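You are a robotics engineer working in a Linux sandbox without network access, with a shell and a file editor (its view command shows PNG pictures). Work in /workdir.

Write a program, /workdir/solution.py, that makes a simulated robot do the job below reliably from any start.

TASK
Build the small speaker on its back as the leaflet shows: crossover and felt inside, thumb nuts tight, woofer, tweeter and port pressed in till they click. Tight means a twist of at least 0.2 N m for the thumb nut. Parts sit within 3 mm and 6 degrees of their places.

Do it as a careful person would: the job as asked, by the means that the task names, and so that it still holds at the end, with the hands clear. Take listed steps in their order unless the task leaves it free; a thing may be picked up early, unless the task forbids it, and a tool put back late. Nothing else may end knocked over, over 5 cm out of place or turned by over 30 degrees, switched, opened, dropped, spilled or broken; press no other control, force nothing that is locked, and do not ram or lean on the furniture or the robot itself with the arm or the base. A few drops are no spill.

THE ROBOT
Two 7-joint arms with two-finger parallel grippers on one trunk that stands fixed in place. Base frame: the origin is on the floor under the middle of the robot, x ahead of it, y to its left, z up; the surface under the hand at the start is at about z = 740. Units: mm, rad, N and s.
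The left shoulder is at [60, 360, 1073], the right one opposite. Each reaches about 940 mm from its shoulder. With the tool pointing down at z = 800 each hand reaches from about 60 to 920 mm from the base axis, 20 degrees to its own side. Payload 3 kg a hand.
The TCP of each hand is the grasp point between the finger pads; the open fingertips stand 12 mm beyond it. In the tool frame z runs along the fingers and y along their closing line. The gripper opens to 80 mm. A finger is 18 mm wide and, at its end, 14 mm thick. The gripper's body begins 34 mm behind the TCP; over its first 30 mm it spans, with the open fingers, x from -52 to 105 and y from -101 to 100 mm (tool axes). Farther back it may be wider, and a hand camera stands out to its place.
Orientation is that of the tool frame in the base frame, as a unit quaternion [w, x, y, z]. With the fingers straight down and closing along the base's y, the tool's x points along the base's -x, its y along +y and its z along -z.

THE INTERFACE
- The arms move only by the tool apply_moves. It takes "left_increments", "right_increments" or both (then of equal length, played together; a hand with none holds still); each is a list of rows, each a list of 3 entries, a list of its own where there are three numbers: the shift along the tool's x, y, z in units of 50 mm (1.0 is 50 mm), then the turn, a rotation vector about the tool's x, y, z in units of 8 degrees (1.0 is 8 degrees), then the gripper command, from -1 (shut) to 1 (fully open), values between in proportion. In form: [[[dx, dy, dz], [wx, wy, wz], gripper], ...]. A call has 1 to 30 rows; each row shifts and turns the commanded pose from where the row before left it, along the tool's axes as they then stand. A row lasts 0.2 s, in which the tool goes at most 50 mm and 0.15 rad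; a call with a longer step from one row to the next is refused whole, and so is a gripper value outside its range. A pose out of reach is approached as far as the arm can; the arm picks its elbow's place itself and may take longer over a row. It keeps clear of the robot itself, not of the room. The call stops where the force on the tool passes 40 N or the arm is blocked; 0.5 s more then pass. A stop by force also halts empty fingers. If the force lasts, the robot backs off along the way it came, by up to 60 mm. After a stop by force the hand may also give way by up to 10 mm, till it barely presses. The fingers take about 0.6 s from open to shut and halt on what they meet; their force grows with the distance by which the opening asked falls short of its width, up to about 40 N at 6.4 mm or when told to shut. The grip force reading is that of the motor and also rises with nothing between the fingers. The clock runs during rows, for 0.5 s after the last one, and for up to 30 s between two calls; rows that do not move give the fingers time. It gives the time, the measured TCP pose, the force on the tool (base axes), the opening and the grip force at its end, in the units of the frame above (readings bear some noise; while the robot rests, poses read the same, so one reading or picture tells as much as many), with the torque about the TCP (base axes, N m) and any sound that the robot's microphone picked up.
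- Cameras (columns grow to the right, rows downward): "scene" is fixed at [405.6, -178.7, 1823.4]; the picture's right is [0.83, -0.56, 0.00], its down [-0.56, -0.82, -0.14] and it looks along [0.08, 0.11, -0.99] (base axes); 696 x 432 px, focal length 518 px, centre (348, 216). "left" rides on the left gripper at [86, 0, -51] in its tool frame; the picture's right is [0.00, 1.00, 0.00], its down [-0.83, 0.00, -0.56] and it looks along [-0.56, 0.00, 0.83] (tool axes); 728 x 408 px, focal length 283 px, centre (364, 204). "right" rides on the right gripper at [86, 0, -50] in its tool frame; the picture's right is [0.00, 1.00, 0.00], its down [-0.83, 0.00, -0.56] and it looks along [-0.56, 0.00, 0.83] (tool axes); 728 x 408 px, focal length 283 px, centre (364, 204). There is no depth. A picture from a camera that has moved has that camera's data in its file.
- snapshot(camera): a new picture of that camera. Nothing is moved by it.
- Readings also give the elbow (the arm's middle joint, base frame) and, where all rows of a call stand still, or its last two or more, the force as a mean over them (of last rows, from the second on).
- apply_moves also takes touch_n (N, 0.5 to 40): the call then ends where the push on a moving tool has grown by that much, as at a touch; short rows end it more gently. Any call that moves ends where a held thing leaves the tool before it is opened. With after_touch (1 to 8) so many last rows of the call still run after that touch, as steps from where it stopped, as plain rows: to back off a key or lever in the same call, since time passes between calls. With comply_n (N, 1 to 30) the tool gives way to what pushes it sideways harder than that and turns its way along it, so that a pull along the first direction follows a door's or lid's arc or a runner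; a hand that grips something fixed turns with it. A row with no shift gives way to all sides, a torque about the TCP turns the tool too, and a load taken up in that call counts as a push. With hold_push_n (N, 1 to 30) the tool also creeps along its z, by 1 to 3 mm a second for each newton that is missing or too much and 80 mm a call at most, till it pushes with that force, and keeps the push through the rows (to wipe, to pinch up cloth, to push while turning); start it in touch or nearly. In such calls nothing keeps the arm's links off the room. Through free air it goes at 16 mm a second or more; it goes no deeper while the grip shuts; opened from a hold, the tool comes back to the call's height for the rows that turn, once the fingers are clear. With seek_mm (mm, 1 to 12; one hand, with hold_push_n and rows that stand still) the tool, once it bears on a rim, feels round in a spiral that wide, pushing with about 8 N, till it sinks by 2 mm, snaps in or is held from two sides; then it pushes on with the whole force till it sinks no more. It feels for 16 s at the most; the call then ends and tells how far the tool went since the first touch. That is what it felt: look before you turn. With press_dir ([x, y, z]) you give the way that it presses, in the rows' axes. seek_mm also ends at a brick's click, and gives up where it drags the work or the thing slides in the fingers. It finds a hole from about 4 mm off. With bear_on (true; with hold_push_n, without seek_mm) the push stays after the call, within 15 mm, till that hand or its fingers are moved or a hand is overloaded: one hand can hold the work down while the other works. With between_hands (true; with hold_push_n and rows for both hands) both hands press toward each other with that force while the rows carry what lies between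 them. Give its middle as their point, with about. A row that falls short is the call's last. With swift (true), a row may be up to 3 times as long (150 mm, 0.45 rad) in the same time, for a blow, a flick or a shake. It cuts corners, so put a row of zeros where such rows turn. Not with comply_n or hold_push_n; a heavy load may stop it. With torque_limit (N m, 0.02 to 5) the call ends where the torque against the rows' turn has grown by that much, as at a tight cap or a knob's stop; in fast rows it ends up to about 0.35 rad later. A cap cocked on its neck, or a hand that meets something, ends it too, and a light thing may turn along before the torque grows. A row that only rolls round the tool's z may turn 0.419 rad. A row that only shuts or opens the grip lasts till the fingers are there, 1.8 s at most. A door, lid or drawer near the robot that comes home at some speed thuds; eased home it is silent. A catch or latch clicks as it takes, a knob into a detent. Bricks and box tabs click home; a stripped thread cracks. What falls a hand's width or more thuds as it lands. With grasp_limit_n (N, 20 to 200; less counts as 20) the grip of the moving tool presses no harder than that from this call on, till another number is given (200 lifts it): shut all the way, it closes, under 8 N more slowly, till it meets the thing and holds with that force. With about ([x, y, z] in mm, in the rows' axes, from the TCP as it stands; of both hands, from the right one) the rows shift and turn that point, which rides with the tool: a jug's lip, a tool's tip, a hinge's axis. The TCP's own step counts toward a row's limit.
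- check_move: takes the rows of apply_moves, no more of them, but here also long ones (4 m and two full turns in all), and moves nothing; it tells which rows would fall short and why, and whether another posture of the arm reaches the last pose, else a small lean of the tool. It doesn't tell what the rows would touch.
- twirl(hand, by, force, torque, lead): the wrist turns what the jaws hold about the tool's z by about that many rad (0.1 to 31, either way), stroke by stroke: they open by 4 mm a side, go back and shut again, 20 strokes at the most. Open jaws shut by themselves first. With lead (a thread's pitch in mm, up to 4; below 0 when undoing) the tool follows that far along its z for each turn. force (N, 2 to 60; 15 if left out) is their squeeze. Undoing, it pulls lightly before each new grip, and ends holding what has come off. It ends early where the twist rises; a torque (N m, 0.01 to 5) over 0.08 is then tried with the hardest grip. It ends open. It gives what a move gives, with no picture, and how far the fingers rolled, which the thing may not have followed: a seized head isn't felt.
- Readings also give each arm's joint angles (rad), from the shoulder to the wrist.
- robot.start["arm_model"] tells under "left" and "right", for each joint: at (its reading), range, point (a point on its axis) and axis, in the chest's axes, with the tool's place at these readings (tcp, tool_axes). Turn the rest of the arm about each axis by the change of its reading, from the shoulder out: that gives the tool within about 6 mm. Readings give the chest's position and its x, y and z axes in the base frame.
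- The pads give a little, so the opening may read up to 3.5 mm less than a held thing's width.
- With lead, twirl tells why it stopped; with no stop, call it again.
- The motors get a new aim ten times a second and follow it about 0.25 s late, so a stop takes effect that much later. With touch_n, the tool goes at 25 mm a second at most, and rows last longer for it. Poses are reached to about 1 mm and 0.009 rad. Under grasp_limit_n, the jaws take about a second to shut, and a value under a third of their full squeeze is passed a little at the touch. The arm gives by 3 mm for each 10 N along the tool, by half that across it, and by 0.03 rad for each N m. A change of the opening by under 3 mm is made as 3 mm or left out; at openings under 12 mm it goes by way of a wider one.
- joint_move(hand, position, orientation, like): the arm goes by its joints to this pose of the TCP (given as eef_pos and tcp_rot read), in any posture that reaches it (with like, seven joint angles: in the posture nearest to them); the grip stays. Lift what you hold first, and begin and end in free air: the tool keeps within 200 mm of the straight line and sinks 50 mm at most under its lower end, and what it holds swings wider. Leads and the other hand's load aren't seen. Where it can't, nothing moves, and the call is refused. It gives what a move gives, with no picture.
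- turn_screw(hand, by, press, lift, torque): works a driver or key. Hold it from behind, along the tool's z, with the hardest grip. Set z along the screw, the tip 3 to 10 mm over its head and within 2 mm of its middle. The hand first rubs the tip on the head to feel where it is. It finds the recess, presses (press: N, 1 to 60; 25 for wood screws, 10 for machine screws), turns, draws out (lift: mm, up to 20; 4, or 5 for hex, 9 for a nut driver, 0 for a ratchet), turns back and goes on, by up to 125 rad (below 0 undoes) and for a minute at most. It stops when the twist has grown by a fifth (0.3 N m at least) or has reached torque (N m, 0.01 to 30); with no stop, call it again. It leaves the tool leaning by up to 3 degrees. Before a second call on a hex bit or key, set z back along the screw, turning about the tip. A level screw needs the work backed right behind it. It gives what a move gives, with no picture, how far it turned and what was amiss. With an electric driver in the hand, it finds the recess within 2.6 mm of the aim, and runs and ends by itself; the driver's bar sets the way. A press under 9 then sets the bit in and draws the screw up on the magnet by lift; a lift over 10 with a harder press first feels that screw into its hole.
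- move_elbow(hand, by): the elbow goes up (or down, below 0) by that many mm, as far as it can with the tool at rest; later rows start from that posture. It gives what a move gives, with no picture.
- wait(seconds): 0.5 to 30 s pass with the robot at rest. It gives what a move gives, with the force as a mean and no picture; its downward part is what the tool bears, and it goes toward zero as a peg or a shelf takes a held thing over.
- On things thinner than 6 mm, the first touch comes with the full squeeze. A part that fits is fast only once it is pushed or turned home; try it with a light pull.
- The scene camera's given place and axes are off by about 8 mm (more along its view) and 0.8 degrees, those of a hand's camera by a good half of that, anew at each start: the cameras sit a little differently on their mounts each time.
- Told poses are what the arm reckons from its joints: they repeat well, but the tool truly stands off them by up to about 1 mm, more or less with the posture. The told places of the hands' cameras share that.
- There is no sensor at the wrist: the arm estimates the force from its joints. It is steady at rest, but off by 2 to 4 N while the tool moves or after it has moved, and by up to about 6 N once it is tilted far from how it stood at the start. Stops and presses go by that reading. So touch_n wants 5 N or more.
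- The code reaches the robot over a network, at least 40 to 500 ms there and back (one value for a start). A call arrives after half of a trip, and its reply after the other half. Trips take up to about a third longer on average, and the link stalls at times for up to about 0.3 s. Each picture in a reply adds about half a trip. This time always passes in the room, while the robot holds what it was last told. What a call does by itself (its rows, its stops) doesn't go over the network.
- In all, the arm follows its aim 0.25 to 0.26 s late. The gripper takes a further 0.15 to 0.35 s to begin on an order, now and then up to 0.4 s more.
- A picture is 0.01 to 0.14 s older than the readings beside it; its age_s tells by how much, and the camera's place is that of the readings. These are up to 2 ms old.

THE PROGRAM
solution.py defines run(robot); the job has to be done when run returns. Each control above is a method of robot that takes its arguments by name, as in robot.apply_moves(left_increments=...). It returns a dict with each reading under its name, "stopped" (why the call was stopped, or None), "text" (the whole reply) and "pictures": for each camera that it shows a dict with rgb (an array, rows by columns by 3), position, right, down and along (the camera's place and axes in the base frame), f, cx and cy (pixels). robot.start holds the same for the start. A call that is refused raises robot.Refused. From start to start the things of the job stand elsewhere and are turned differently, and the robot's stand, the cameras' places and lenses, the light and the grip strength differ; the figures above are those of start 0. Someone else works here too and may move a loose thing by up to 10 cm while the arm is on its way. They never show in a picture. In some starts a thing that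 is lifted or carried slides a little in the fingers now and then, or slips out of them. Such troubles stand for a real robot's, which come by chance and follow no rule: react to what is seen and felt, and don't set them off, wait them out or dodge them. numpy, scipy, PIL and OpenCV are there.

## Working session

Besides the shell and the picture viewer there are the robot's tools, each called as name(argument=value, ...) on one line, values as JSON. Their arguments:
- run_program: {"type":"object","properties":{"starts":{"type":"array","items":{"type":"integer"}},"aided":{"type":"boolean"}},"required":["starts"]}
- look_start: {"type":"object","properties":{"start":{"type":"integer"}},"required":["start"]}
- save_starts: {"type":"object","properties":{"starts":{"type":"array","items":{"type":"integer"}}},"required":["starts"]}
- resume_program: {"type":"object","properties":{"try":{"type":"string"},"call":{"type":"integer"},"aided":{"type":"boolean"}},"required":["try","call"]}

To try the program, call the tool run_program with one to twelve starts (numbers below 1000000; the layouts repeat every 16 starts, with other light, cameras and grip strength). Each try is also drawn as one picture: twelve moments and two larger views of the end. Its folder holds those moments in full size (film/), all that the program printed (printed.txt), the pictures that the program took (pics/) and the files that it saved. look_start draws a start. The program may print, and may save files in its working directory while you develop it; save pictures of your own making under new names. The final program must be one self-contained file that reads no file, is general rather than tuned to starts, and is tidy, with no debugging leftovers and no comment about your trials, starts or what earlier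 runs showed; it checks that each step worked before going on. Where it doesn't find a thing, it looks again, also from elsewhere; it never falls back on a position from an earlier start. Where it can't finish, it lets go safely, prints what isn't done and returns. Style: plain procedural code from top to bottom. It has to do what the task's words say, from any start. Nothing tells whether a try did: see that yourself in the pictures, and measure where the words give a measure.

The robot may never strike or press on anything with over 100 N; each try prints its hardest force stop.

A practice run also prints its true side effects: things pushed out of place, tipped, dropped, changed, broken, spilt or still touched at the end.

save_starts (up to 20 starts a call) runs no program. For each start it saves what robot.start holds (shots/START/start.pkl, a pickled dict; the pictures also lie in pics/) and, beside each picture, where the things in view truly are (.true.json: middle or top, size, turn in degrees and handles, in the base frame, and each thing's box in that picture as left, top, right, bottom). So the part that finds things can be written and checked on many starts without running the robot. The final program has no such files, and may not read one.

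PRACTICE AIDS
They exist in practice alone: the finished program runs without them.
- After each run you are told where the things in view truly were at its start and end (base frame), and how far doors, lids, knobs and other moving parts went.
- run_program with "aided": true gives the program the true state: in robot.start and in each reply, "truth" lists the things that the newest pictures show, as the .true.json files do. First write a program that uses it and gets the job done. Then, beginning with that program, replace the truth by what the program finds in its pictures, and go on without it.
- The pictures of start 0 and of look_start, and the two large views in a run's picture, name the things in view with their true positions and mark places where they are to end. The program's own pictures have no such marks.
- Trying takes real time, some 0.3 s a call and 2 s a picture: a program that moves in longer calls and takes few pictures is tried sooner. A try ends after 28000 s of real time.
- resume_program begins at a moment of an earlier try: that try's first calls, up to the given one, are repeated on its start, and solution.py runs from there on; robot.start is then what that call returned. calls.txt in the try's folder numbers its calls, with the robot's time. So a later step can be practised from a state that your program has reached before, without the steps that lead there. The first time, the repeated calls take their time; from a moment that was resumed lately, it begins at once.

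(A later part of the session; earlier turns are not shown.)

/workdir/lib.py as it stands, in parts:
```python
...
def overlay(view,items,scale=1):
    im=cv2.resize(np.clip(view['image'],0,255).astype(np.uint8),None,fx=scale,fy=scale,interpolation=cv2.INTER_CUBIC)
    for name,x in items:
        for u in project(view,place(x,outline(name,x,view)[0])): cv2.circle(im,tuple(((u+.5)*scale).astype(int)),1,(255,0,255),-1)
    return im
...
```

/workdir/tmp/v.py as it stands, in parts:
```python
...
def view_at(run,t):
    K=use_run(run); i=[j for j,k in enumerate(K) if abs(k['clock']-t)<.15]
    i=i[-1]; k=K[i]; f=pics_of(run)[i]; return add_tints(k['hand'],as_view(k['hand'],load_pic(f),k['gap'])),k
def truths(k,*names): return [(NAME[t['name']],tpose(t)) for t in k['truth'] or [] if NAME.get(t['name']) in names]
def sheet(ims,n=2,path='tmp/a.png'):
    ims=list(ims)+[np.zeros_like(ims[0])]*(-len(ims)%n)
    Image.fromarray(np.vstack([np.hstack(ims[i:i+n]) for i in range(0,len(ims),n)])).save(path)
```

```bash
cd /workdir && cat a_base.py
```

```text
"""Builds the small speaker: crossover, felt, baffle, four thumb nuts, port, woofer and tweeter.

A pose is [x, y, z, yaw, lean along x, lean along y], in mm and degrees. For a hand it gives the TCP, with the
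fingers straight down at no lean. For a thing it gives the middle of its foot, standing upright at no lean.
"""
from itertools import permutations

import cv2
import numpy as np
from scipy.optimize import least_squares
from scipy.spatial.transform import Rotation as Rot
import pickle  #dev
np.set_printoptions(precision=1, suppress=True, linewidth=200)  #dev

TABLE = 740.0
DOWN = np.diag([-1.0, 1.0, -1.0])
SHOULDER = {'left': np.array([60.0, 360, 1073]), 'right': np.array([60.0, -360, 1073])}
PARK = {'left': [430, 380, 1050], 'right': [570, -370, 1030]}
CAM_AT = {'left': np.array([86.1, 0.1, -49.8]), 'right': np.array([86.1, -0.2, -50.8])}
CAM_AXES = Rot.from_euler('zy', [90, -34.12], degrees=True).as_matrix()

STATE = {}    # the robot, its last reply, the part in hand and the y of the wall
AT = {}       # each hand's commanded pose
GAP = {}      # each hand's commanded opening
MOUNT = {}    # how each hand camera sits on its mount
TONE = {}     # each hand camera's black level and colour of the table
THINGS = []   # the speaker and all that is loose: name, pose x, and whether that pose is in doubt
FITTED = []   # names of the parts that are in the speaker
TURNED = {}   # how far the nut on each stud has been turned


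# ---------------------------------------------------------------- shapes
# A shape is (x, y, half length in x, half length in y, corner radius); a solid adds its foot and top.

def disc(radius, x=0, y=0):
    return x, y, 0, 0, radius


BOX = (0, 0, 62, 98, 0)
STUDS = [(47, 83), (-47, -83), (-47, 83), (47, -83)]
SOLIDS = {
    'nut': [disc(12.3) + (4, 14), disc(7) + (0, 4)],
    'port': [disc(15.5) + (28, 36), disc(10) + (0, 28)],
    'tweeter': [disc(21) + (16, 24), disc(14) + (0, 16)],
    'woofer': [disc(29) + (30, 38), disc(19.5) + (0, 30)],
    'crossover': [(0, 0, 35, 22, 0, 0, 1.6), disc(12) + (1.6, 28), (0, 17, 12, 3, 0, 1.6, 7), (0, -17, 12, 3, 0, 1.6, 7)],
    'felt': [(0, 0, 25, 30, 3, 0, 26)],
    'baffle': [BOX + (0, 9)],
    'cabinet': [BOX + (0, 12), (0, 104, 25, 6, 0, 20, 55)] + [(x, 0, 4, 98, 0, 0, 78) for x in (58, -58)]
    + [(0, y, 62, 4, 0, 0, 78) for y in (94, -94)] + [(*s, 6, 6, 0, 0, 78) for s in STUDS] + [disc(4, *s) + (78, 100) for s in STUDS],
    'speaker': [BOX + (0, 87), (0, 104, 25, 6, 0, 20, 55)] + [disc(12.3, *s) + (87, 101) for s in STUDS],
    'rest': [(0, -21, 50, 61, 0, 0, 22)],
    'rack': [(0, 0, 95, 125, 0, 0, 22), (0, 33, 60, 62, 18, 22, 75), (0, 33, 0, 62, 22, 75, 119)],
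    'leaflet': [(0, 123 + z * 0.113, 210, 123 - z * 0.464, 0, z - 3, z) for z in range(3, 265, 3)],
}

# Edges that show in a picture: shape, height, and the side of the shape on which they show.
ALL, NEAR, FAR = 0, 1, -1
HOLES = {'woofer': disc(24.4, 0, -44), 'port': disc(11.6, 0, 12.2), 'tweeter': disc(16.5, 0, 58)}
EDGES = {
    'crossover': [((0, 0, 35, 22, 0), 1.6, FAR), ((0, 0, 35, 22, 0), 0.5, NEAR), (disc(12.3), 27.4, ALL),
                  (disc(2.2, 27), 1, ALL), (disc(2.2, -27), 1, ALL)],
    'felt': [((0, 0, 27.2, 32.2, 0), 24.6, FAR), ((0, 0, 27.2, 32.2, 0), 1.2, NEAR)],
    'baffle': [(BOX, 9, FAR), (BOX, 0, NEAR)] + [(hole, z, side) for hole in HOLES.values() for z, side in ((9, NEAR), (0, FAR))],
    'cabinet': [(BOX, 77.6, ALL), (BOX, 2.4, NEAR), ((0, 0, 54, 90, 0), 77.6, ALL),
                (disc(4.5, 27, 46), 16, NEAR), (disc(4.5, -27, 46), 16, NEAR)],
}
WIRED_EDGES = EDGES['cabinet'][:3] + [((0, 46, 35, 22, 0), 17, ALL), (disc(12.3, 0, 46), 43.4, ALL)]
SUNK_FELT_EDGES = [((0, 0, 27.2, 32.2, 0), 25, ALL)]

# Radius and height of the rims of the round parts, from foot to top, and their tilt when they lie on their side.
PROFILES = {'nut': [(2.7, 0), (6.6, 0), (7, 4), (12.2, 4), (12.2, 14), (2.8, 14)],
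            'port': [(9.4, 0), (10.6, 28), (15.3, 28), (15.3, 35.6), (12.5, 36)],
            'tweeter': [(14.4, 0), (15.6, 16), (20.9, 16), (20.6, 23.5), (8, 21.2)],
            'woofer': [(18.8, 0), (23.6, 30), (28.8, 30), (28, 38), (24, 38), (19.5, 36.3), (7.6, 31.3)]}
LYING = {'nut': 90, 'port': 79, 'tweeter': 68, 'woofer': 72}

# Colours that tell a thing: tint, height, shape, band of distances from the shape's edge, weight.
LOOKS = {
    'nut': [('yellow', 14, disc(12), -7, 0, 0.7), ('yellow', 2, disc(10), -5, 0, 0.3), ('yellow', 10, disc(12), 5, 13, -1)],
    'port': [('red', 36, disc(15), -5, 0, 0.7), ('red', 10, disc(8), -9, 0, 0.3), ('red', 30, disc(15), 6, 16, -1)],
    'tweeter': [('grey', 22, disc(20), -8, 0, 1), ('grey', 20, disc(21), 6, 16, -1)],
    'woofer': [('yellow', 38, disc(28), -4, 0, 0.5), ('yellow', 33, disc(18), -10, 0, 0.6),
               ('yellow', 38, disc(22), -2, 1, -0.1), ('yellow', 34, disc(29), 6, 16, -1)],
    'upturned woofer': [('yellow', 8, disc(29), -5, 0, 1), ('yellow', 8, disc(29), 6, 16, -1), ('yellow', 38, disc(17), -99, 0, -0.5)],
    'crossover': [('green', 1, (0, 0, 35, 22, 0), -8, 0, 1.5), ('green', 1, (0, 0, 35, 22, 0), 3, 11, -1)],
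    'felt': [('white', z, (0, 0, 28, 33, 0), *band) for z in (0, 26) for band in ((-12, 0, 0.7), (3, 13, -0.7))],
    'baffle': [('grey', 9, BOX, -14, 0, 1), ('grey', 9, BOX, 4, 16, -0.6),
               ('grey', 4, disc(18, 0, -44), -99, 0, -0.2), ('grey', 9, disc(25, 0, -44), 1, 9, 0.1),
               ('grey', 4, disc(11, 0, 58), -99, 0, -0.1), ('grey', 9, disc(17, 0, 58), 1, 9, 0.1)],
    'cabinet': [('brown', z, BOX, *band) for z in (2, 78) for band in ((-12, 0, 0.8), (3, 15, -0.7))]
    + [('white', 16, disc(5, x, y), -9, 0, y / 400) for x in (27, -27) for y in (46, -46)],
    'rack': [('brown', 10, (0, 0, 95, 125, 0), -12, 0, 1.6), ('brown', 10, (0, 0, 95, 125, 0), 6, 20, -1.6)],
    'leaflet': [('white', 8, (0, 5, 206, 3, 0), -9, 0, 0.6), ('white', 0, (0, -12, 206, 8, 0), -9, 0, -0.6)]
    + [('white', z, (s * x, z * 0.577, 6, 6, 0), -9, 0, w) for z in (10, 60, 110) for s in (1, -1) for x, w in ((203, 0.1), (217, -0.1))],
}
BRIGHT = ('nut', 'port', 'woofer')

# The turn after which a thing looks the same again; round things are not listed.
PERIOD = {'crossover': 180, 'felt': 180, 'baffle': 360, 'cabinet': 360}

# Grips: height of the TCP over the foot for fitting, height of the gripped waist, opening, width held.
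GRIPS = {'crossover': (30, 22, 45, 23.4), 'felt': (28, 15, 76, 55.0), 'baffle': (6, 6, 78, 60.6), 'nut': (14.5, 10, 45, 23.3),
         'port': (42, 32, 50, 29.1), 'woofer': (44, 34, 78, 56.4), 'tweeter': (30, 20, 62, 40.5)}

# Where each part's foot ends, in the cabinet's frame.
SEATS = {'crossover': (0, 46, 16), 'felt': (0, -44, 12), 'baffle': (0, 0, 78),
         'port': (0, 12.2, 59), 'woofer': (0, -44, 57), 'tweeter': (0, 58, 71)}

THREAD = 2115   # how far a nut surely turns before it seats


# ---------------------------------------------------------------- geometry

def turn(vector):
    return Rot.from_rotvec(np.radians(vector)).as_matrix()


def wrap(angle, period=360):
    return (angle + period / 2) % period - period / 2


def ramp(value, zero, one):
    return np.clip((value - zero) / (one - zero), 0, 1)


def unit(vectors):
    return vectors / (np.linalg.norm(vectors, axis=-1, keepdims=True) + 1e-9)


def pose(position, yaw=0.0):
    return np.r_[position, yaw, 0, 0].astype(float)


def at_height(q, z):
    return np.r_[q[:2], z, q[3:]]


def nudged(q, ahead, aside):
    return q + pose(turn([0, 0, q[3]]) @ [ahead, aside, 0])


def tilt(q):
    return np.hypot(q[..., 4], q[..., 5])


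def attitude(q):
    return turn(q[..., [5, 4, 3]] * [1, -1, 0]) @ turn(q[..., 3:4] * [0, 0, 1])


def axes(q):
    return attitude(q) @ DOWN


def as_pose(position, rotation, near):
    """The pose with this attitude whose yaw lies within half a turn of near."""
    up = rotation[..., 2]
    lean = -unit(up[..., :2]) * np.degrees(np.arctan2(np.hypot(up[..., :1], up[..., 1:2]), up[..., 2:]))
    upright = turn(lean[..., [1, 0, 0]] * [-1, 1, 0]) @ rotation
    yaw = near + wrap(np.degrees(np.arctan2(upright[..., 1, 0], upright[..., 0, 0])) - near)
    return np.concatenate([position, yaw[..., None], lean], -1)


def place(x, points):
    return np.asarray(points, float) @ attitude(x).T + x[:3]


def carried(q, before, after):
    """The pose q, taken along by something that moves from before to after."""
    spin = attitude(after) @ attitude(before).T
    position = after[..., :3] + (spin @ (q[..., :3, None] - before[:3, None]))[..., 0]
    return as_pose(position, spin @ attitude(q), q[..., 3] + after[..., 3] - before[3])


def apart(a, b):
    return np.linalg.norm(a[..., :2] - b[..., :2], axis=-1)


def grid(x0, x1, y0, y1, z, step):
    return np.stack(np.meshgrid(np.arange(x0, x1, step), np.arange(y0, y1, step), [z], indexing='ij'), -1)[:, :, 0]


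def contour(shape, z, step=3.0):
    """Points on the sides of a rectangle or a circle, and their outward normals."""
    x, y, hx, hy, r = shape
    if hx:
        points, normals = [], []
        for n, out, along in (((1, 0), hx, hy), ((-1, 0), hx, hy), ((0, 1), hy, hx), ((0, -1), hy, hx)):
            t = np.linspace(1.5 - along, along - 1.5, int(np.clip(2 * along / step, 2, 24)))
            points.append(np.multiply(n, out + r) + np.outer(t, (-n[1], n[0])))
            normals.append([n] * len(t))
        points, normals = np.vstack(points), np.vstack(normals)
    else:
        a = np.linspace(0, 2 * np.pi, int(np.clip(9 * r / step, 12, 48)), endpoint=False)
        normals = np.c_[np.cos(a), np.sin(a)]
        points = normals * r
    return np.c_[points + [x, y], np.full(len(points), z)], np.c_[normals, np.zeros(len(points))]


def rim(shape, z):
    """The corners of a polygon round a shape."""
    x, y, hx, hy, r = shape
    a = np.radians(np.arange(7.5, 360, 15))
    return np.c_[x + np.sign(np.cos(a)) * hx + r * np.cos(a), y + np.sign(np.sin(a)) * hy + r * np.sin(a), np.full(24, z)]


def corners(name, x):
    return place(x, np.vstack([rim(s[:5], z) for s in SOLIDS[name] for z in s[5:]]))


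def footprint(name, x):
    """The outline of each of a thing's solids seen from above, at the height of its top."""
    for s in SOLIDS[name]:
        points = place(x, np.vstack([rim(s[:5], z) for z in s[5:]]))
        hull = cv2.convexHull(points[:, :2].astype(np.float32))[:, 0]
        yield np.c_[hull, np.full(len(hull), points[:, 2].max())]


def hand_points(gap):
    """Points on the fingers and on the body of a hand, in the tool's frame."""
    fingers = [((0, s * (gap + thick) / 2, 9, thick / 2, 0), z) for s in (1, -1) for thick, z in ((15, 12), (17, 2), (21, -8), (26, -20))]
    palm = [((0, 0, half, 100, 0), z) for half, z in ((15, -34), (18, -44), (21, -58), (26, -80))]
    camera = [((-40, 0, 13, 17, 0), -45), ((-40, 0, 13, 17, 0), -70), ((66, 0, 37, 17, 0), -44), ((73, 0, 45, 17, 0), -64), ((73, 0, 45, 17, 0), -88)]
    wrist = [(disc(48), z) for z in (-105, -135, -170, -205)]
    return [np.vstack([contour(shape, z, step)[0] for shape, z in part]) for part, step in ((fingers, 6), (palm + camera + wrist, 12))]


def outside(shape, points):
    """Level distance of points from a shape's edge, negative within it."""
    x, y, hx, hy, r = shape
    a, b = abs(points[..., 0] - x) - hx, abs(points[..., 1] - y) - hy
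    return np.hypot(np.maximum(a, 0), np.maximum(b, 0)) + np.minimum(np.maximum(a, b), 0) - r


def cheapest(cost, low, high, count):
    """The row of numbers within bounds that costs least, by a random search that closes in."""
    dice = np.random.default_rng(0)
    choices = dice.uniform(low, high, (count, len(low)))
    for spread in 0.1, 0.07, 0.05, 0.03, 0.02, 0.01, 0.01:
        leaders = choices[np.argsort(cost(choices))[:20]]
        followers = np.repeat(leaders, 15, 0) + dice.normal(0, spread, (300, len(low))) * np.subtract(high, low)
        choices = np.vstack([leaders, np.clip(followers, low, high)])
    return leaders[0]


# ---------------------------------------------------------------- moving

def other(hand):
    return 'left' if hand == 'right' else 'right'


def reading(hand, what):
    return STATE['reply'][f'{hand}_{what}']


def measured(hand):
    tool = Rot.from_quat(np.roll(reading(hand, 'tcp_rot'), -1)).as_matrix()
    return as_pose(np.array(reading(hand, 'eef_pos')), tool @ DOWN, AT[hand][3] if hand in AT else 0)


def play(hand, rows, **options):
    """Runs rows of (shift, turn) in mm and degrees; returns why they stopped, or None."""
    rows = [[[float(v) / 50 for v in shift], [float(v) / 8 for v in spin], GAP[hand] / 40 - 1] for shift, spin in rows]
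    for i in range(0, len(rows), 30):
        STATE['reply'] = STATE['robot'].apply_moves(**{hand + '_increments': rows[i:i + 30]}, **options)
        trace(hand, len(rows), options)  #dev
        sounds = ' '.join(line for line in STATE['reply']['text'].split('\n') if line.startswith('heard'))
        STATE['clicked'] |= 'snap' in sounds or 'click' in sounds
        if STATE['reply']['stopped']:
            break
    return STATE['reply']['stopped']


def arrive(hand, q, stopped):
    """Notes where the hand is after a move to q; returns why it didn't get there, or None."""
    off = np.linalg.norm(measured(hand)[:3] - q[:3]) > 4
    AT[hand] = measured(hand) if stopped or off else np.array(q, float)
    return stopped or ('out of reach' if off and 'out of reach' in STATE['reply']['text'] else None)


def go(hand, *path, step=40.0, back_off=True, **options):
    """Moves straight through the given poses; returns why it stopped, or None. An arm that is blocked backs off."""
    poses = [AT[hand]]
    for q in path:
        d = q - poses[-1]
        n = max(1, int(np.ceil(max(np.linalg.norm(d[:3]) / step, (abs(d[3]) + tilt(d)) / 8))))
        poses += list(np.linspace(poses[-1], q, n + 1)[1:])
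    rows = [(axes(a).T @ (b - a)[:3], np.degrees(Rot.from_matrix(axes(a).T @ axes(b)).as_rotvec())) for a, b in zip(poses, poses[1:])]
    stopped = arrive(hand, poses[-1], play(hand, rows, **options))
    if back_off and 'blocked' in (stopped or ''):
        reached = np.linalg.norm(poses - AT[hand], axis=1).argmin()
        go(hand, poses[max(reached - 4, 0)], back_off=False)
    return stopped


def need(condition, trouble):
    if not condition:
        raise RuntimeError(trouble)


def move(hand, *path, **options):
    """A move that has to get through."""
    stopped = go(hand, *path, **options)
    need(not stopped, f'a move of the {hand} hand ended early: {stopped}')


def wrist(q):
    return q[..., :3] - 207 * axes(q)[..., 2]


def bearing(hand, point):
    return np.degrees(np.arctan2(point[..., 1] - SHOULDER[hand][1], point[..., 0] - SHOULDER[hand][0]))


def shoulder_aim(hand, q):
    """The first joint's angle at which the elbow stands over the arm."""
    return np.radians(bearing(hand, wrist(q))) * (1 if hand == 'right' else -1)


def wall_room(q):
    """How much nearer to the wall the hand may go."""
    side = q[..., 1] + (axes(q)[..., 1, :] @ np.vstack(hand_points(80)).T).min(-1)
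    return np.minimum(side - 10, wrist(q)[..., 1] - 100) - STATE['wall']


def along_wall(start, path):
    """The path, bent outward where the turning hand would swing into the wall."""
    way = np.vstack([np.linspace(a, b, 7)[1:] for a, b in zip([start, *path], path)])
    short = np.maximum(-wall_room(way[:-1]), 0)
    way[:-1, 1] += short
    return way if short.any() else path


def travel(hand, *path):
    """Moves through free air, then brings the elbow back over the arm: it wanders aside, toward the wall."""
    stopped = go(hand, *along_wall(AT[hand], path))
    q, joints = path[-1], np.array(reading(hand, 'joint angles'))
    need(not stopped or stopped == 'out of reach' and min(q[2], AT[hand][2]) > 990, f'the {hand} hand did not get through: {stopped}')
    if stopped or abs(joints[0] - shoulder_aim(hand, q)) > 0.2:
        joints[:3] = shoulder_aim(hand, q), joints[1] * np.cos(joints[2]), 0
        try:
            STATE['reply'] = STATE['robot'].joint_move(hand=hand, position=q[:3].tolist(), like=joints.tolist(),
                                                       orientation=np.roll(Rot.from_matrix(axes(q)).as_quat(), 1).tolist())
            trace(hand, 0, 'joint')  #dev
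            need(not arrive(hand, q, STATE['reply']['stopped']), f'the {hand} elbow met something')
        except STATE['robot'].Refused as reason:
            note('   REFUSED', joints, reason)  #dev
            need(not stopped, f'the {hand} hand did not get through: {reason}')


def roll(hand, yaw, rate, **options):
    n = max(1, int(np.ceil(abs(yaw - AT[hand][3]) / rate)))
    rows = [((0, 0, 0), (0, 0, (AT[hand][3] - yaw) / n))] * n
    return arrive(hand, np.r_[AT[hand][:3], yaw, AT[hand][4:]], play(hand, rows, **options))


def stay(hand, rows=1, **options):
    return play(hand, [((0, 0, 0), (0, 0, 0))] * rows, **options)


def grip(hand, gap):
    GAP[hand] = gap
    arrive(hand, AT[hand], stay(hand))
    return reading(hand, 'grip_width')


def lower(hand, z, slack=3, touch=9):
    """Goes down gently to z or to a touch; returns whether it came within slack of z.
    The force reading drifts, so a touch higher up counts only when it comes twice at one height."""
    last = np.inf
    while True:
        stopped = go(hand, at_height(AT[hand], z), step=5, touch_n=touch)
        reached = measured(hand)[2]
        if reached < z + slack or reached > last - 3 or stopped and 'as was asked' not in stopped:
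            return reached < z + slack
        last = AT[hand][2] = reached
        move(hand, at_height(AT[hand], reached + 4))


def descend(hand, z, slack=3):
    """A gentle way down that has to get through. Later moves count from where the hand has truly settled."""
    need(lower(hand, z, slack), f"the {hand} hand did not get down: {STATE['reply']['stopped']}")
    AT[hand][:3] = measured(hand)[:3]


def rise(hand):
    """Goes straight up to where the hand and its load pass over everything but the leaflets."""
    z = 900 + 1.5 * tilt(AT[hand])
    if AT[hand][2] < z:
        move(hand, at_height(AT[hand], z), step=20)


def park(hand):
    rise(hand)
    if np.linalg.norm(AT[hand] - pose(PARK[hand])) > 20:
        travel(hand, at_height(AT[hand], max(AT[hand][2], 1000)), pose(PARK[hand]))
```

```bash
cd /workdir && cat tmp/v.py; cat lib.py; cat tmp/u.py; cat tmp/ed.py; ls runs | tail -30; grep -n "find baffle" runs/056_start360/log.txt | tail -12
```

```text
exec(open('lib.py').read())
import sys
def view_at(run,t):
    K=use_run(run); i=[j for j,k in enumerate(K) if abs(k['clock']-t)<.15]
    i=i[-1]; k=K[i]; f=pics_of(run)[i]; return add_tints(k['hand'],as_view(k['hand'],load_pic(f),k['gap'])),k
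def truths(k,*names): return [(NAME[t['name']],tpose(t)) for t in k['truth'] or [] if NAME.get(t['name']) in names]
def sheet(ims,n=2,path='tmp/a.png'):
    ims=list(ims)+[np.zeros_like(ims[0])]*(-len(ims)%n)
    Image.fromarray(np.vstack([np.hstack(ims[i:i+n]) for i in range(0,len(ims),n)])).save(path)
import os; os.environ['OMP_NUM_THREADS']='1'
import glob
for f in ('a_base','b_see','c_plan','d_work','z_dev'):
    if os.path.exists(f'/workdir/{f}.py'): exec(compile(open(f'/workdir/{f}.py').read(),f,'exec'))
from tools import montage
from PIL import Image
np.set_printoptions(precision=2, suppress=True, linewidth=170)
NAME={'speaker cabinet':'cabinet','crossover board':'crossover','felt block':'felt','baffle board':'baffle','woofer':'woofer','tweeter':'tweeter','port tube':'port','thumb nut':'nut'}
def tpose(t):
    x=pose([*t['centre'][:2],t['foot_top_z'][0]],t['yaw'])
    if t['name']=='speaker cabinet': x[:3]=place(x,np.array([0,-6.,0]))
    return x
def get(s):
    run=glob.glob(f'runs/00[789]_start{s}')[0]
    K=pickle.load(open(run+'/keep.pkl','rb'));TT=K[-1]['truth'];K=[k for k in K[:-1] if k['hand']!='scene']
    for h in ('left','right'): MOUNT[h]=np.load(f'tmp/cal{s}{h}.npy')
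    for k in K: k['cam']=as_view(k['hand'],k['pic'],80)
    for h in ('left','right'): learn_tone(h,[k['cam'] for k in K if k['hand']==h and k['name']=='survey'])
    for k in K: add_tints(k['hand'],k['cam'])
    return K,[(NAME[t['name']],tpose(t)) for t in TT if t['name'] in NAME],TT
COL=dict(yellow=(255,220,0),red=(255,0,0),green=(0,255,0),grey=(60,90,255),white=(255,255,255),brown=(150,80,30))
def paint(c): return np.clip(sum(c[k][...,None]*np.array(v) for k,v in COL.items()),0,255).astype(np.uint8)
def note(*a): pass
def off_truth(*a): return None
import json
def load_pic(path):
    p=json.load(open(path.replace('.png','.json'))); p['rgb']=np.array(Image.open(path).convert('RGB')); return p
def use_run(run):
    D=pickle.load(open(run+'/keep.pkl','rb')); MOUNT.update(D['mount']); TONE.update(D['tone']); return D['keep']
def pics_of(run): return sorted([f for f in glob.glob(run+'/pics/*.png') if not os.path.basename(f).startswith('000')],key=lambda f:int(os.path.basename(f).split('_')[0]))
def overlay(view,items,scale=1):
    im=cv2.resize(np.clip(view['image'],0,255).astype(np.uint8),None,fx=scale,fy=scale,interpolation=cv2.INTER_CUBIC)
    for name,x in items:
        for u in project(view,place(x,outline(name,x,view)[0])): cv2.circle(im,tuple(((u+.5)*scale).astype(int)),1,(255,0,255),-1)
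    return im
STATE['wall'] = -550.
exec(open('tmp/v.py').read())
def unaided(run):
    F = pics_of(run)
    for hand, fs in (('left', F[:2]), ('right', F[2:6])):
        P = [load_pic(f) for f in fs]; calibrate(hand, P); learn_tone(hand, [as_view(hand, p, 80) for p in P])
    return F
def pic(run, n, gap=80, hand='right'): return add_tints(hand, as_view(hand, load_pic(f'{run}/pics/{n:03d}_{hand}.png'), gap))
def note(*a): print(*a)
def off_truth(*a): return ''
def sub(f,a,b):
    s=open(f).read(); assert s.count(a)==1,(f,a,s.count(a)); open(f,'w').write(s.replace(a,b))
049_start321
050_start322
050_start327
050_start328
051_start327
052_start327
053_start328
053_start334
053_start335
053_start337
054_start338
054_start339
054_start340
054_start341
054_start342
054_start343
054_start344
054_start348
054_start350
054_start351
054_start352
054_start353
055_start354
055_start355
055_start356
055_start357
056_start358
056_start359
056_start360
056_start361
311: 828.8 find baffle [ 683.7 -164.8  818.   266.3] from guess [-0.1  0.1  0.  -0.1] score 0.41 match 0.90 err [-0.3  0.2  0.5  0.3] tilt 0
319: 845.5 find baffle [ 684.8 -165.4  818.   266.6] from guess [ 1.  -0.6  0.   0.4] score 0.85 match 0.59 err [ 0.8  0.6  0.5 -0.4] tilt 0
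329: 869.7 find baffle [ 683.2 -164.9  818.   266.3] from guess [-1.6  0.5  0.  -0.3] score 0.47 match 0.57 err [-0.8  1.1  0.5 -0.7] tilt 0
362: 967.4 find baffle [ 683.3 -165.9  818.   266.3] from guess [ 0.2 -0.9  0.   0. ] score 0.84 match 0.62 err [0.3 0.1 0.5 0.3] tilt 0
375: 995.4 find baffle [ 683.1 -165.9  818.   266.4] from guess [-0.2 -0.   0.   0.1] score 0.78 match 0.65 err [0.1 0.1 0.5 0.4] tilt 0
385:1020.2 find baffle [ 684.6 -165.4  818.   266.2] from guess [ 1.5  0.5  0.  -0.2] score 0.43 match 0.30 err [1.6 0.6 0.5 0.2] tilt 0
404:1080.6 find baffle [ 683.3 -165.8  818.   266.3] from guess [ 0.2  0.1  0.  -0.1] score 0.78 match 0.64 err [0.3 0.2 0.5 0.3] tilt 0
417:1107.7 find baffle [ 683.3 -165.8  818.   266.3] from guess [-0. -0.  0.  0.] score 0.83 match 0.65 err [0.3 0.2 0.5 0.3] tilt 0
427:1132.3 find baffle [ 682.5 -166.3  818.   266.6] from guess [-0.8 -0.5  0.   0.3] score 0.41 match 0.46 err [-0.5 -0.3  0.5  0.6] tilt 0
460:1229.8 find baffle [ 683.  -165.1  818.   266.7] from guess [0.4 1.2 0.  0.1] score 0.81 match 0.64 err [-0.  -0.1  0.5 -0.3] tilt 0
473:1257.1 find baffle [ 683.  -165.1  818.   266.8] from guess [ 0.  -0.   0.   0.1] score 0.83 match 0.62 err [-0.  -0.1  0.5 -0.2] tilt 0
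484:1281.0 find baffle [ 682.9 -164.8  818.   266.5] from guess [-0.   0.3  0.  -0.3] score 0.47 match 0.58 err [-0.1  0.2  0.5 -0.5] tilt 0
```

```bash
cd /workdir && for r in runs/055_* runs/056_*; do echo == $r; grep -E "STEP (port|woofer|tweeter)|SABOTAGE|  rim|SLID (tweeter|port|woofer)|TROUBLE|set in" $r/log.txt | awk '/STEP port/{p=1} p' | cut -c1-150; done | head -230
```

```text
== runs/055_start354
== runs/055_start355
 706.4 STEP port
 739.6 SABOTAGE port 2.825361316018566 -0.20140505699800032
 745.8   rim 27.700000000000045 next (-1.8, 0)
 749.9 set in 841.5 1.1000000000000227 [0.0, 0.4, 0.5]
 756.2 STEP woofer
 790.1 SABOTAGE woofer 2.451804728160653 -1.5083828273248787
 794.9 set in 840.2 2.099999999999909 [-2.2, 0.4, 0.2]
 803.9 STEP tweeter
 882.9 SABOTAGE tweeter 1.7443789117047017 2.414158843286186
 889.2   rim 16.399999999999977 next (-1.8, 0)
 894.8   rim 15.899999999999977 next (1.8, 0)
 900.3   rim 15.799999999999955 next (0, 1.8)
 905.9   rim 15.200000000000045 next (0, -1.8)
 911.4    SLID tweeter [ 0.3 -0.4 -0.3 -0.4  4. ] tilt 4.0 at [ 632.4 -128.3  856.8  -16.9   -0.1   -0.3]
 911.4   rim 14.799999999999955 next (-3.6, 0)
 916.9   rim 15.399999999999977 next (0, 0)
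 918.3 set in 842.0 19.200000000000045 [-1.9, 1.0, -0.7]
 918.3 TROUBLE tweeter the part did not go into its hole
 992.9 STEP tweeter
1036.8 SABOTAGE tweeter -2.0262681119938213 2.351187495037807
1043.1   rim 16.0 next (-1.8, 0)
1048.5   rim 15.799999999999955 next (1.8, 0)
1054.1   rim 15.699999999999932 next (0, 1.8)
1059.6   rim 15.799999999999955 next (0, -1.8)
1063.1 set in 841.2 1.099999999999909 [1.1, -0.7, 0.3]
== runs/055_start356
 753.2 STEP port
 786.4 SABOTAGE port 1.8111848162248343 2.3557923575962767
 792.8   rim 28.300000000000068 next (-1.8, 0)
 798.5   rim 28.100000000000023 next (1.8, 0)
 804.2   rim 28.100000000000023 next (0, 1.8)
 809.9   rim 28.200000000000045 next (0, -1.8)
 813.9 set in 841.4 1.3000000000000682 [-0.3, -0.4, -2.0]
 820.4 STEP woofer
 851.9 SABOTAGE woofer 2.5104711376024773 1.3627675674571291
 859.0   rim 10.799999999999955 next (-1.8, 0)
 864.7   rim 8.100000000000023 next (1.8, 0)
 870.1   rim 11.5 next (0, 1.8)
 875.7   rim 9.399999999999977 next (0, -1.8)
 878.9 set in 841.0 1.2000000000000455 [-0.6, 0.0, -2.9]
 885.6 STEP tweeter
 916.8 SABOTAGE tweeter -0.9704371518507154 3.074754041783403
 923.3   rim 16.100000000000023 next (-1.8, 0)
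 928.8   rim 15.899999999999977 next (1.8, 0)
 934.4   rim 15.899999999999977 next (0, 1.8)
 940.1   rim 15.699999999999932 next (0, -1.8)
 945.6   rim 15.399999999999977 next (-3.6, 0)
 951.2   rim 15.5 next (0, 0)
 952.5 set in 840.6 19.100000000000023 [0.3, 0.8, -3.9]
 952.5 TROUBLE tweeter the part did not go into its hole
1030.0 STEP tweeter
1071.0 SABOTAGE tweeter -2.2475563266564658 -1.0208378922400962
1075.2 set in 840.9 1.5 [-0.4, 0.9, -2.4]
== runs/055_start357
== runs/056_start358
 645.4 STEP port
 672.2 SABOTAGE port 1.9088445958488307 -2.617404410551608
 677.4   rim 27.700000000000045 next 180.0
 682.0   rim 27.899999999999977 next 59.99999999999999
 686.5   rim 27.899999999999977 next 300.0
 690.9   rim 27.899999999999977 next 119.99999999999999
 696.5 set in 840.9 1.0 [-0.6, 0.5, 1.8]
 702.2 STEP woofer
 728.3 SABOTAGE woofer -0.6358387245998316 -2.462833730250541
 732.3 set in 840.2 1.2999999999999545 [-0.2, 4.4, 1.0]
 740.3 STEP tweeter
 803.4 SABOTAGE tweeter 3.282040910792008 0.32744390033853216
 808.5   rim 15.399999999999977 next 180.0
 811.4 set in 840.9 1.0 [0.5, 0.4, 2.6]
== runs/056_start359
 563.3 STEP port
 589.3 SABOTAGE port 3.061370877363095 0.44803336268612426
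 594.5   rim 27.600000000000023 next 180.0
 598.0 set in 841.3 1.1000000000000227 [-0.7, -2.0, 0.3]
 603.6 STEP woofer
 630.7 SABOTAGE woofer 1.7929661215880628 -2.575221118846782
 638.3   rim 13.0 next 180.0
 641.1 set in 840.9 1.3999999999999773 [-0.3, 0.5, -0.2]
 646.6 STEP tweeter
 676.3 SABOTAGE tweeter -0.532603802744708 -2.711929746734043
 681.4   rim 15.299999999999955 next 180.0
 686.0   rim 15.399999999999977 next 59.99999999999999
 689.0 set in 841.1 1.0 [-0.8, -0.4, -0.2]
== runs/056_start360
 699.8 STEP port
 781.0 SABOTAGE port 0.305565793444738 -3.034524399848201
 787.2   rim 27.600000000000023 next 180.0
 792.6   rim 27.700000000000045 next 59.99999999999999
 796.6 set in 841.3 1.0 [-0.8, -0.2, 1.0]
 803.1 STEP woofer
 831.4 SABOTAGE woofer 0.9079974021505122 -2.3584212673438087
 835.8 set in 841.8 6.0 [1.0, 1.0, -0.1]
 842.1 STEP tweeter
 872.8 SABOTAGE tweeter -2.7648803665730366 -0.18444425897946337
 876.3    SLID tweeter [-0.1 -0.3 -0.4 -0.3  3. ] tilt 3.0 at [ 737.2 -168.4  857.3   -3.8    0.1   -0.2]
 878.9    SLID tweeter [ 0.5 -0.1 -0.   1.   4. ] tilt 7.0 at [ 737.7 -168.3  856.3   -3.8    0.1   -0.2]
 878.9   rim 14.599999999999909 next 180.0
 884.4    SLID tweeter [ 1.3 -0.3 -0.5  0.9  6. ] tilt 13.0 at [ 734.1 -168.2  855.8   -3.7   -0.2    0.1]
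 884.4   rim 14.099999999999909 next 59.99999999999999
 887.3    SLID tweeter [0.2 0.1 0.4 1.  4. ] tilt 17.0 at [ 739.1 -167.2  854.2   -3.7    0.3   -0.1]
 890.1   rim 12.099999999999909 next 300.0
 895.6    SLID tweeter [ 0.8  0.1 -0.6  1.1  5. ] tilt 22.0 at [ 738.1 -170.4  853.6   -3.8   -0.2    0.1]
 895.6   rim 11.899999999999977 next 119.99999999999999
 901.1   rim 12.5 next 239.99999999999997
 906.4   rim 14.699999999999932 next 0.0
 909.5    SLID tweeter [0.6 0.3 0.  0.  3. ] tilt 25.0 at [ 739.7 -168.7  852.6   -3.8   -0.2    0.1]
 912.1 set in 841.7 10.5 [-1.0, -2.3, 0.0]
 912.1 TROUBLE tweeter the part did not go into its hole
 982.2 STEP tweeter
1020.2 TROUBLE tweeter the cabinet is not where it was
1093.7 STEP tweeter
1135.0 SABOTAGE tweeter -1.238664099878882 2.065668332520684
1141.0   rim 15.799999999999955 next 180.0
1144.0    SLID tweeter [ 1.1  0.2  0.  -0.9  5. ] tilt 5.0 at [ 735.5 -168.3  856.1   -3.3    0.1   -0.2]
1146.8    SLID tweeter [ 0.   0.7 -0.6  0.   3. ] tilt 8.0 at [ 735.5 -168.   855.5   -3.3    0.1   -0.2]
1146.8   rim 14.299999999999955 next 59.99999999999999
1152.3   rim 16.5 next 300.0
1157.9    SLID tweeter [ 1.1 -0.6 -0.   0.1  5. ] tilt 13.0 at [ 738.7 -169.7  854.5   -3.4   -0.2    0.5]
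1157.9   rim 13.299999999999955 next 119.99999999999999
1163.3    SLID tweeter [ 0.4 -0.5 -0.3  0.   3. ] tilt 16.0 at [ 736.1 -166.   854.2   -3.4   -0.    -0.2]
1163.3   rim 13.0 next 239.99999999999997
1169.0    SLID tweeter [ 0.3  0.7 -0.2  0.   7. ] tilt 23.0 at [ 737.3 -169.7  853.    -3.4    0.1   -0.2]
1169.0   rim 11.799999999999955 next 0.0
1171.9    SLID tweeter [ 0.5 -0.7  0.6  0.   3. ] tilt 26.0 at [ 739.8 -167.2  851.6   -3.4    0.2    0.3]
1174.4 set in 841.2 10.299999999999955 [0.6, 0.0, 0.0]
1174.4 TROUBLE tweeter the part did not go into its hole
1243.0 STEP tweeter
1279.3    SLID tweeter [ 0.2 -0.5 -0.2  2.3  0. ] tilt 0.0 at [ 740.4 -168.   900.5   -3.3   -0.1    0. ]
1283.7 SABOTAGE tweeter -0.6419854684450188 2.76255250865299
1289.8   rim 15.200000000000045 next 180.0
1295.4   rim 15.600000000000023 next 59.99999999999999
1300.9   rim 16.0 next 300.0
1304.5 set in 841.0 1.0 [-0.6, -0.7, 2.4]
== runs/056_start361
 702.0 STEP port
 731.5 SABOTAGE port -0.5398682407654228 2.4331828694916657
 737.5   rim 28.0 next 180.0
 742.6   rim 28.0 next 59.99999999999999
 748.0   rim 27.799999999999955 next 300.0
 753.4   rim 27.699999999999932 next 119.99999999999999
 758.6   rim 27.799999999999955 next 239.99999999999997
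 763.8   rim 28.0 next 0.0
 769.1 set in 840.6 27.899999999999977 [0.7, -1.4, 0.1]
 769.1 TROUBLE port the part did not go into its hole
 843.2 STEP port
 882.1 SABOTAGE port 2.8023500411279167 0.22377261049553565
 886.7 set in 841.8 1.3000000000000682 [0.8, -0.5, 1.7]
 893.0 STEP woofer
 970.1 SABOTAGE woofer -2.3217161335073424 0.2644227005574621
 974.6 set in 841.2 1.2999999999999545 [1.2, -1.8, 1.7]
 980.9 STEP tweeter
1054.7 SABOTAGE tweeter -2.0166777493147774 -1.4547841185599466
1058.2    SLID tweeter [ 0.7 -0.2  0.2  1.4  6. ] tilt 6.0 at [ 648.2 -108.8  855.5    1.7   -0.1   -0.1]
1060.8    SLID tweeter [ 1.2  0.1 -0.8  1.   7. ] tilt 13.0 at [ 648.4 -108.9  853.7    1.7   -0.1   -0.1]
1060.8   rim 13.400000000000091 next 180.0
1066.1    SLID tweeter [ 0.1 -0.3 -0.2  0.1  5. ] tilt 18.0 at [ 646.5 -109.6  853.5    1.6   -0.    -0. ]
1066.1   rim 13.200000000000045 next 59.99999999999999
1071.5    SLID tweeter [1.  0.8 0.  1.9 8. ] tilt 26.0 at [ 649.5 -106.4  851.5    1.7   -0.    -0. ]
1071.5   rim 11.200000000000045 next 300.0
1076.9    SLID tweeter [ 1.  -0.4 -0.4  1.1  5. ] tilt 31.0 at [ 649.5 -111.   851.1    1.6   -0.     0.1]
1079.6    SLID tweeter [ 0.9  0.2 -0.5  1.   4. ] tilt 35.0 at [ 649.4 -111.1  850.6    1.6   -0.    -0. ]
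1079.6   rim 10.300000000000068 next 119.99999999999999
1084.9   rim 10.600000000000023 next 239.99999999999997
1090.2   rim 11.300000000000068 next 0.0
1095.7 set in 840.3 8.700000000000045 [1.9, -1.0, 2.6]
1095.7 TROUBLE tweeter the part did not go into its hole
1167.2 STEP tweeter
1206.7 SABOTAGE tweeter -1.8568493235186063 2.1242885724342435
1212.6   rim 15.299999999999955 next 180.0
1218.0   rim 15.299999999999955 next 59.99999999999999
1223.3   rim 15.399999999999977 next 300.0
1226.0    SLID tweeter [ 0.5 -0.1  0.4 -0.2  3. ] tilt 3.0 at [ 648.1 -110.   856.6    1.9    0.1    0.1]
1228.5    SLID tweeter [ 0.5 -0.2 -0.6  0.   4. ] tilt 7.0 at [ 647.6 -109.8  856.     1.9    0.1    0.1]
1228.5   rim 14.0 next 119.99999999999999
1233.8   rim 15.899999999999977 next 239.99999999999997
1239.1   rim 13.700000000000045 next 0.0
1242.0    SLID tweeter [1.4 0.4 0.5 0.6 5. ] tilt 12.0 at [ 650.  -108.2  854.5    1.4    0.2    0.1]
1244.6 set in 842.0 12.299999999999955 [0.2, -0.7, 1.2]
1244.6 TROUBLE tweeter the part did not go into its hole
1311.1 STEP tweeter
1351.0 SABOTAGE tweeter 2.5000827237030236 -1.9545747998943963
1355.0 set in 841.0 1.2000000000000455 [0.8, 0.4, 0.6]
```

```bash
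cd /workdir && cat > tmp/h1.py <<'E'
exec(open('tmp/v.py').read())
ims=[]
for run,t in (('runs/056_start360',1020.2),('runs/056_start360',1132.3),('runs/056_start360',995.4),('runs/056_start360',1281.0)):
    v,k=view_at(run,t)
    T=truths(k,'baffle')
    x=T[0][1]; x[2]=818
    print(k['fitted'],x)
    ims.append(overlay(v,[('baffle',x)],1))
sheet(ims)
E
python tmp/h1.py
```

```text
['baffle', 'nut', 'nut', 'port', 'woofer'] [ 683. -166.  818.  -94.    0.    0.]
['baffle', 'nut', 'nut', 'port', 'woofer'] [ 683. -166.  818.  -94.    0.    0.]
['baffle', 'nut', 'nut', 'port', 'woofer'] [ 683. -166.  818.  -94.    0.    0.]
['baffle', 'nut', 'nut', 'port', 'woofer'] [ 683. -165.  818.  -93.    0.    0.]
```

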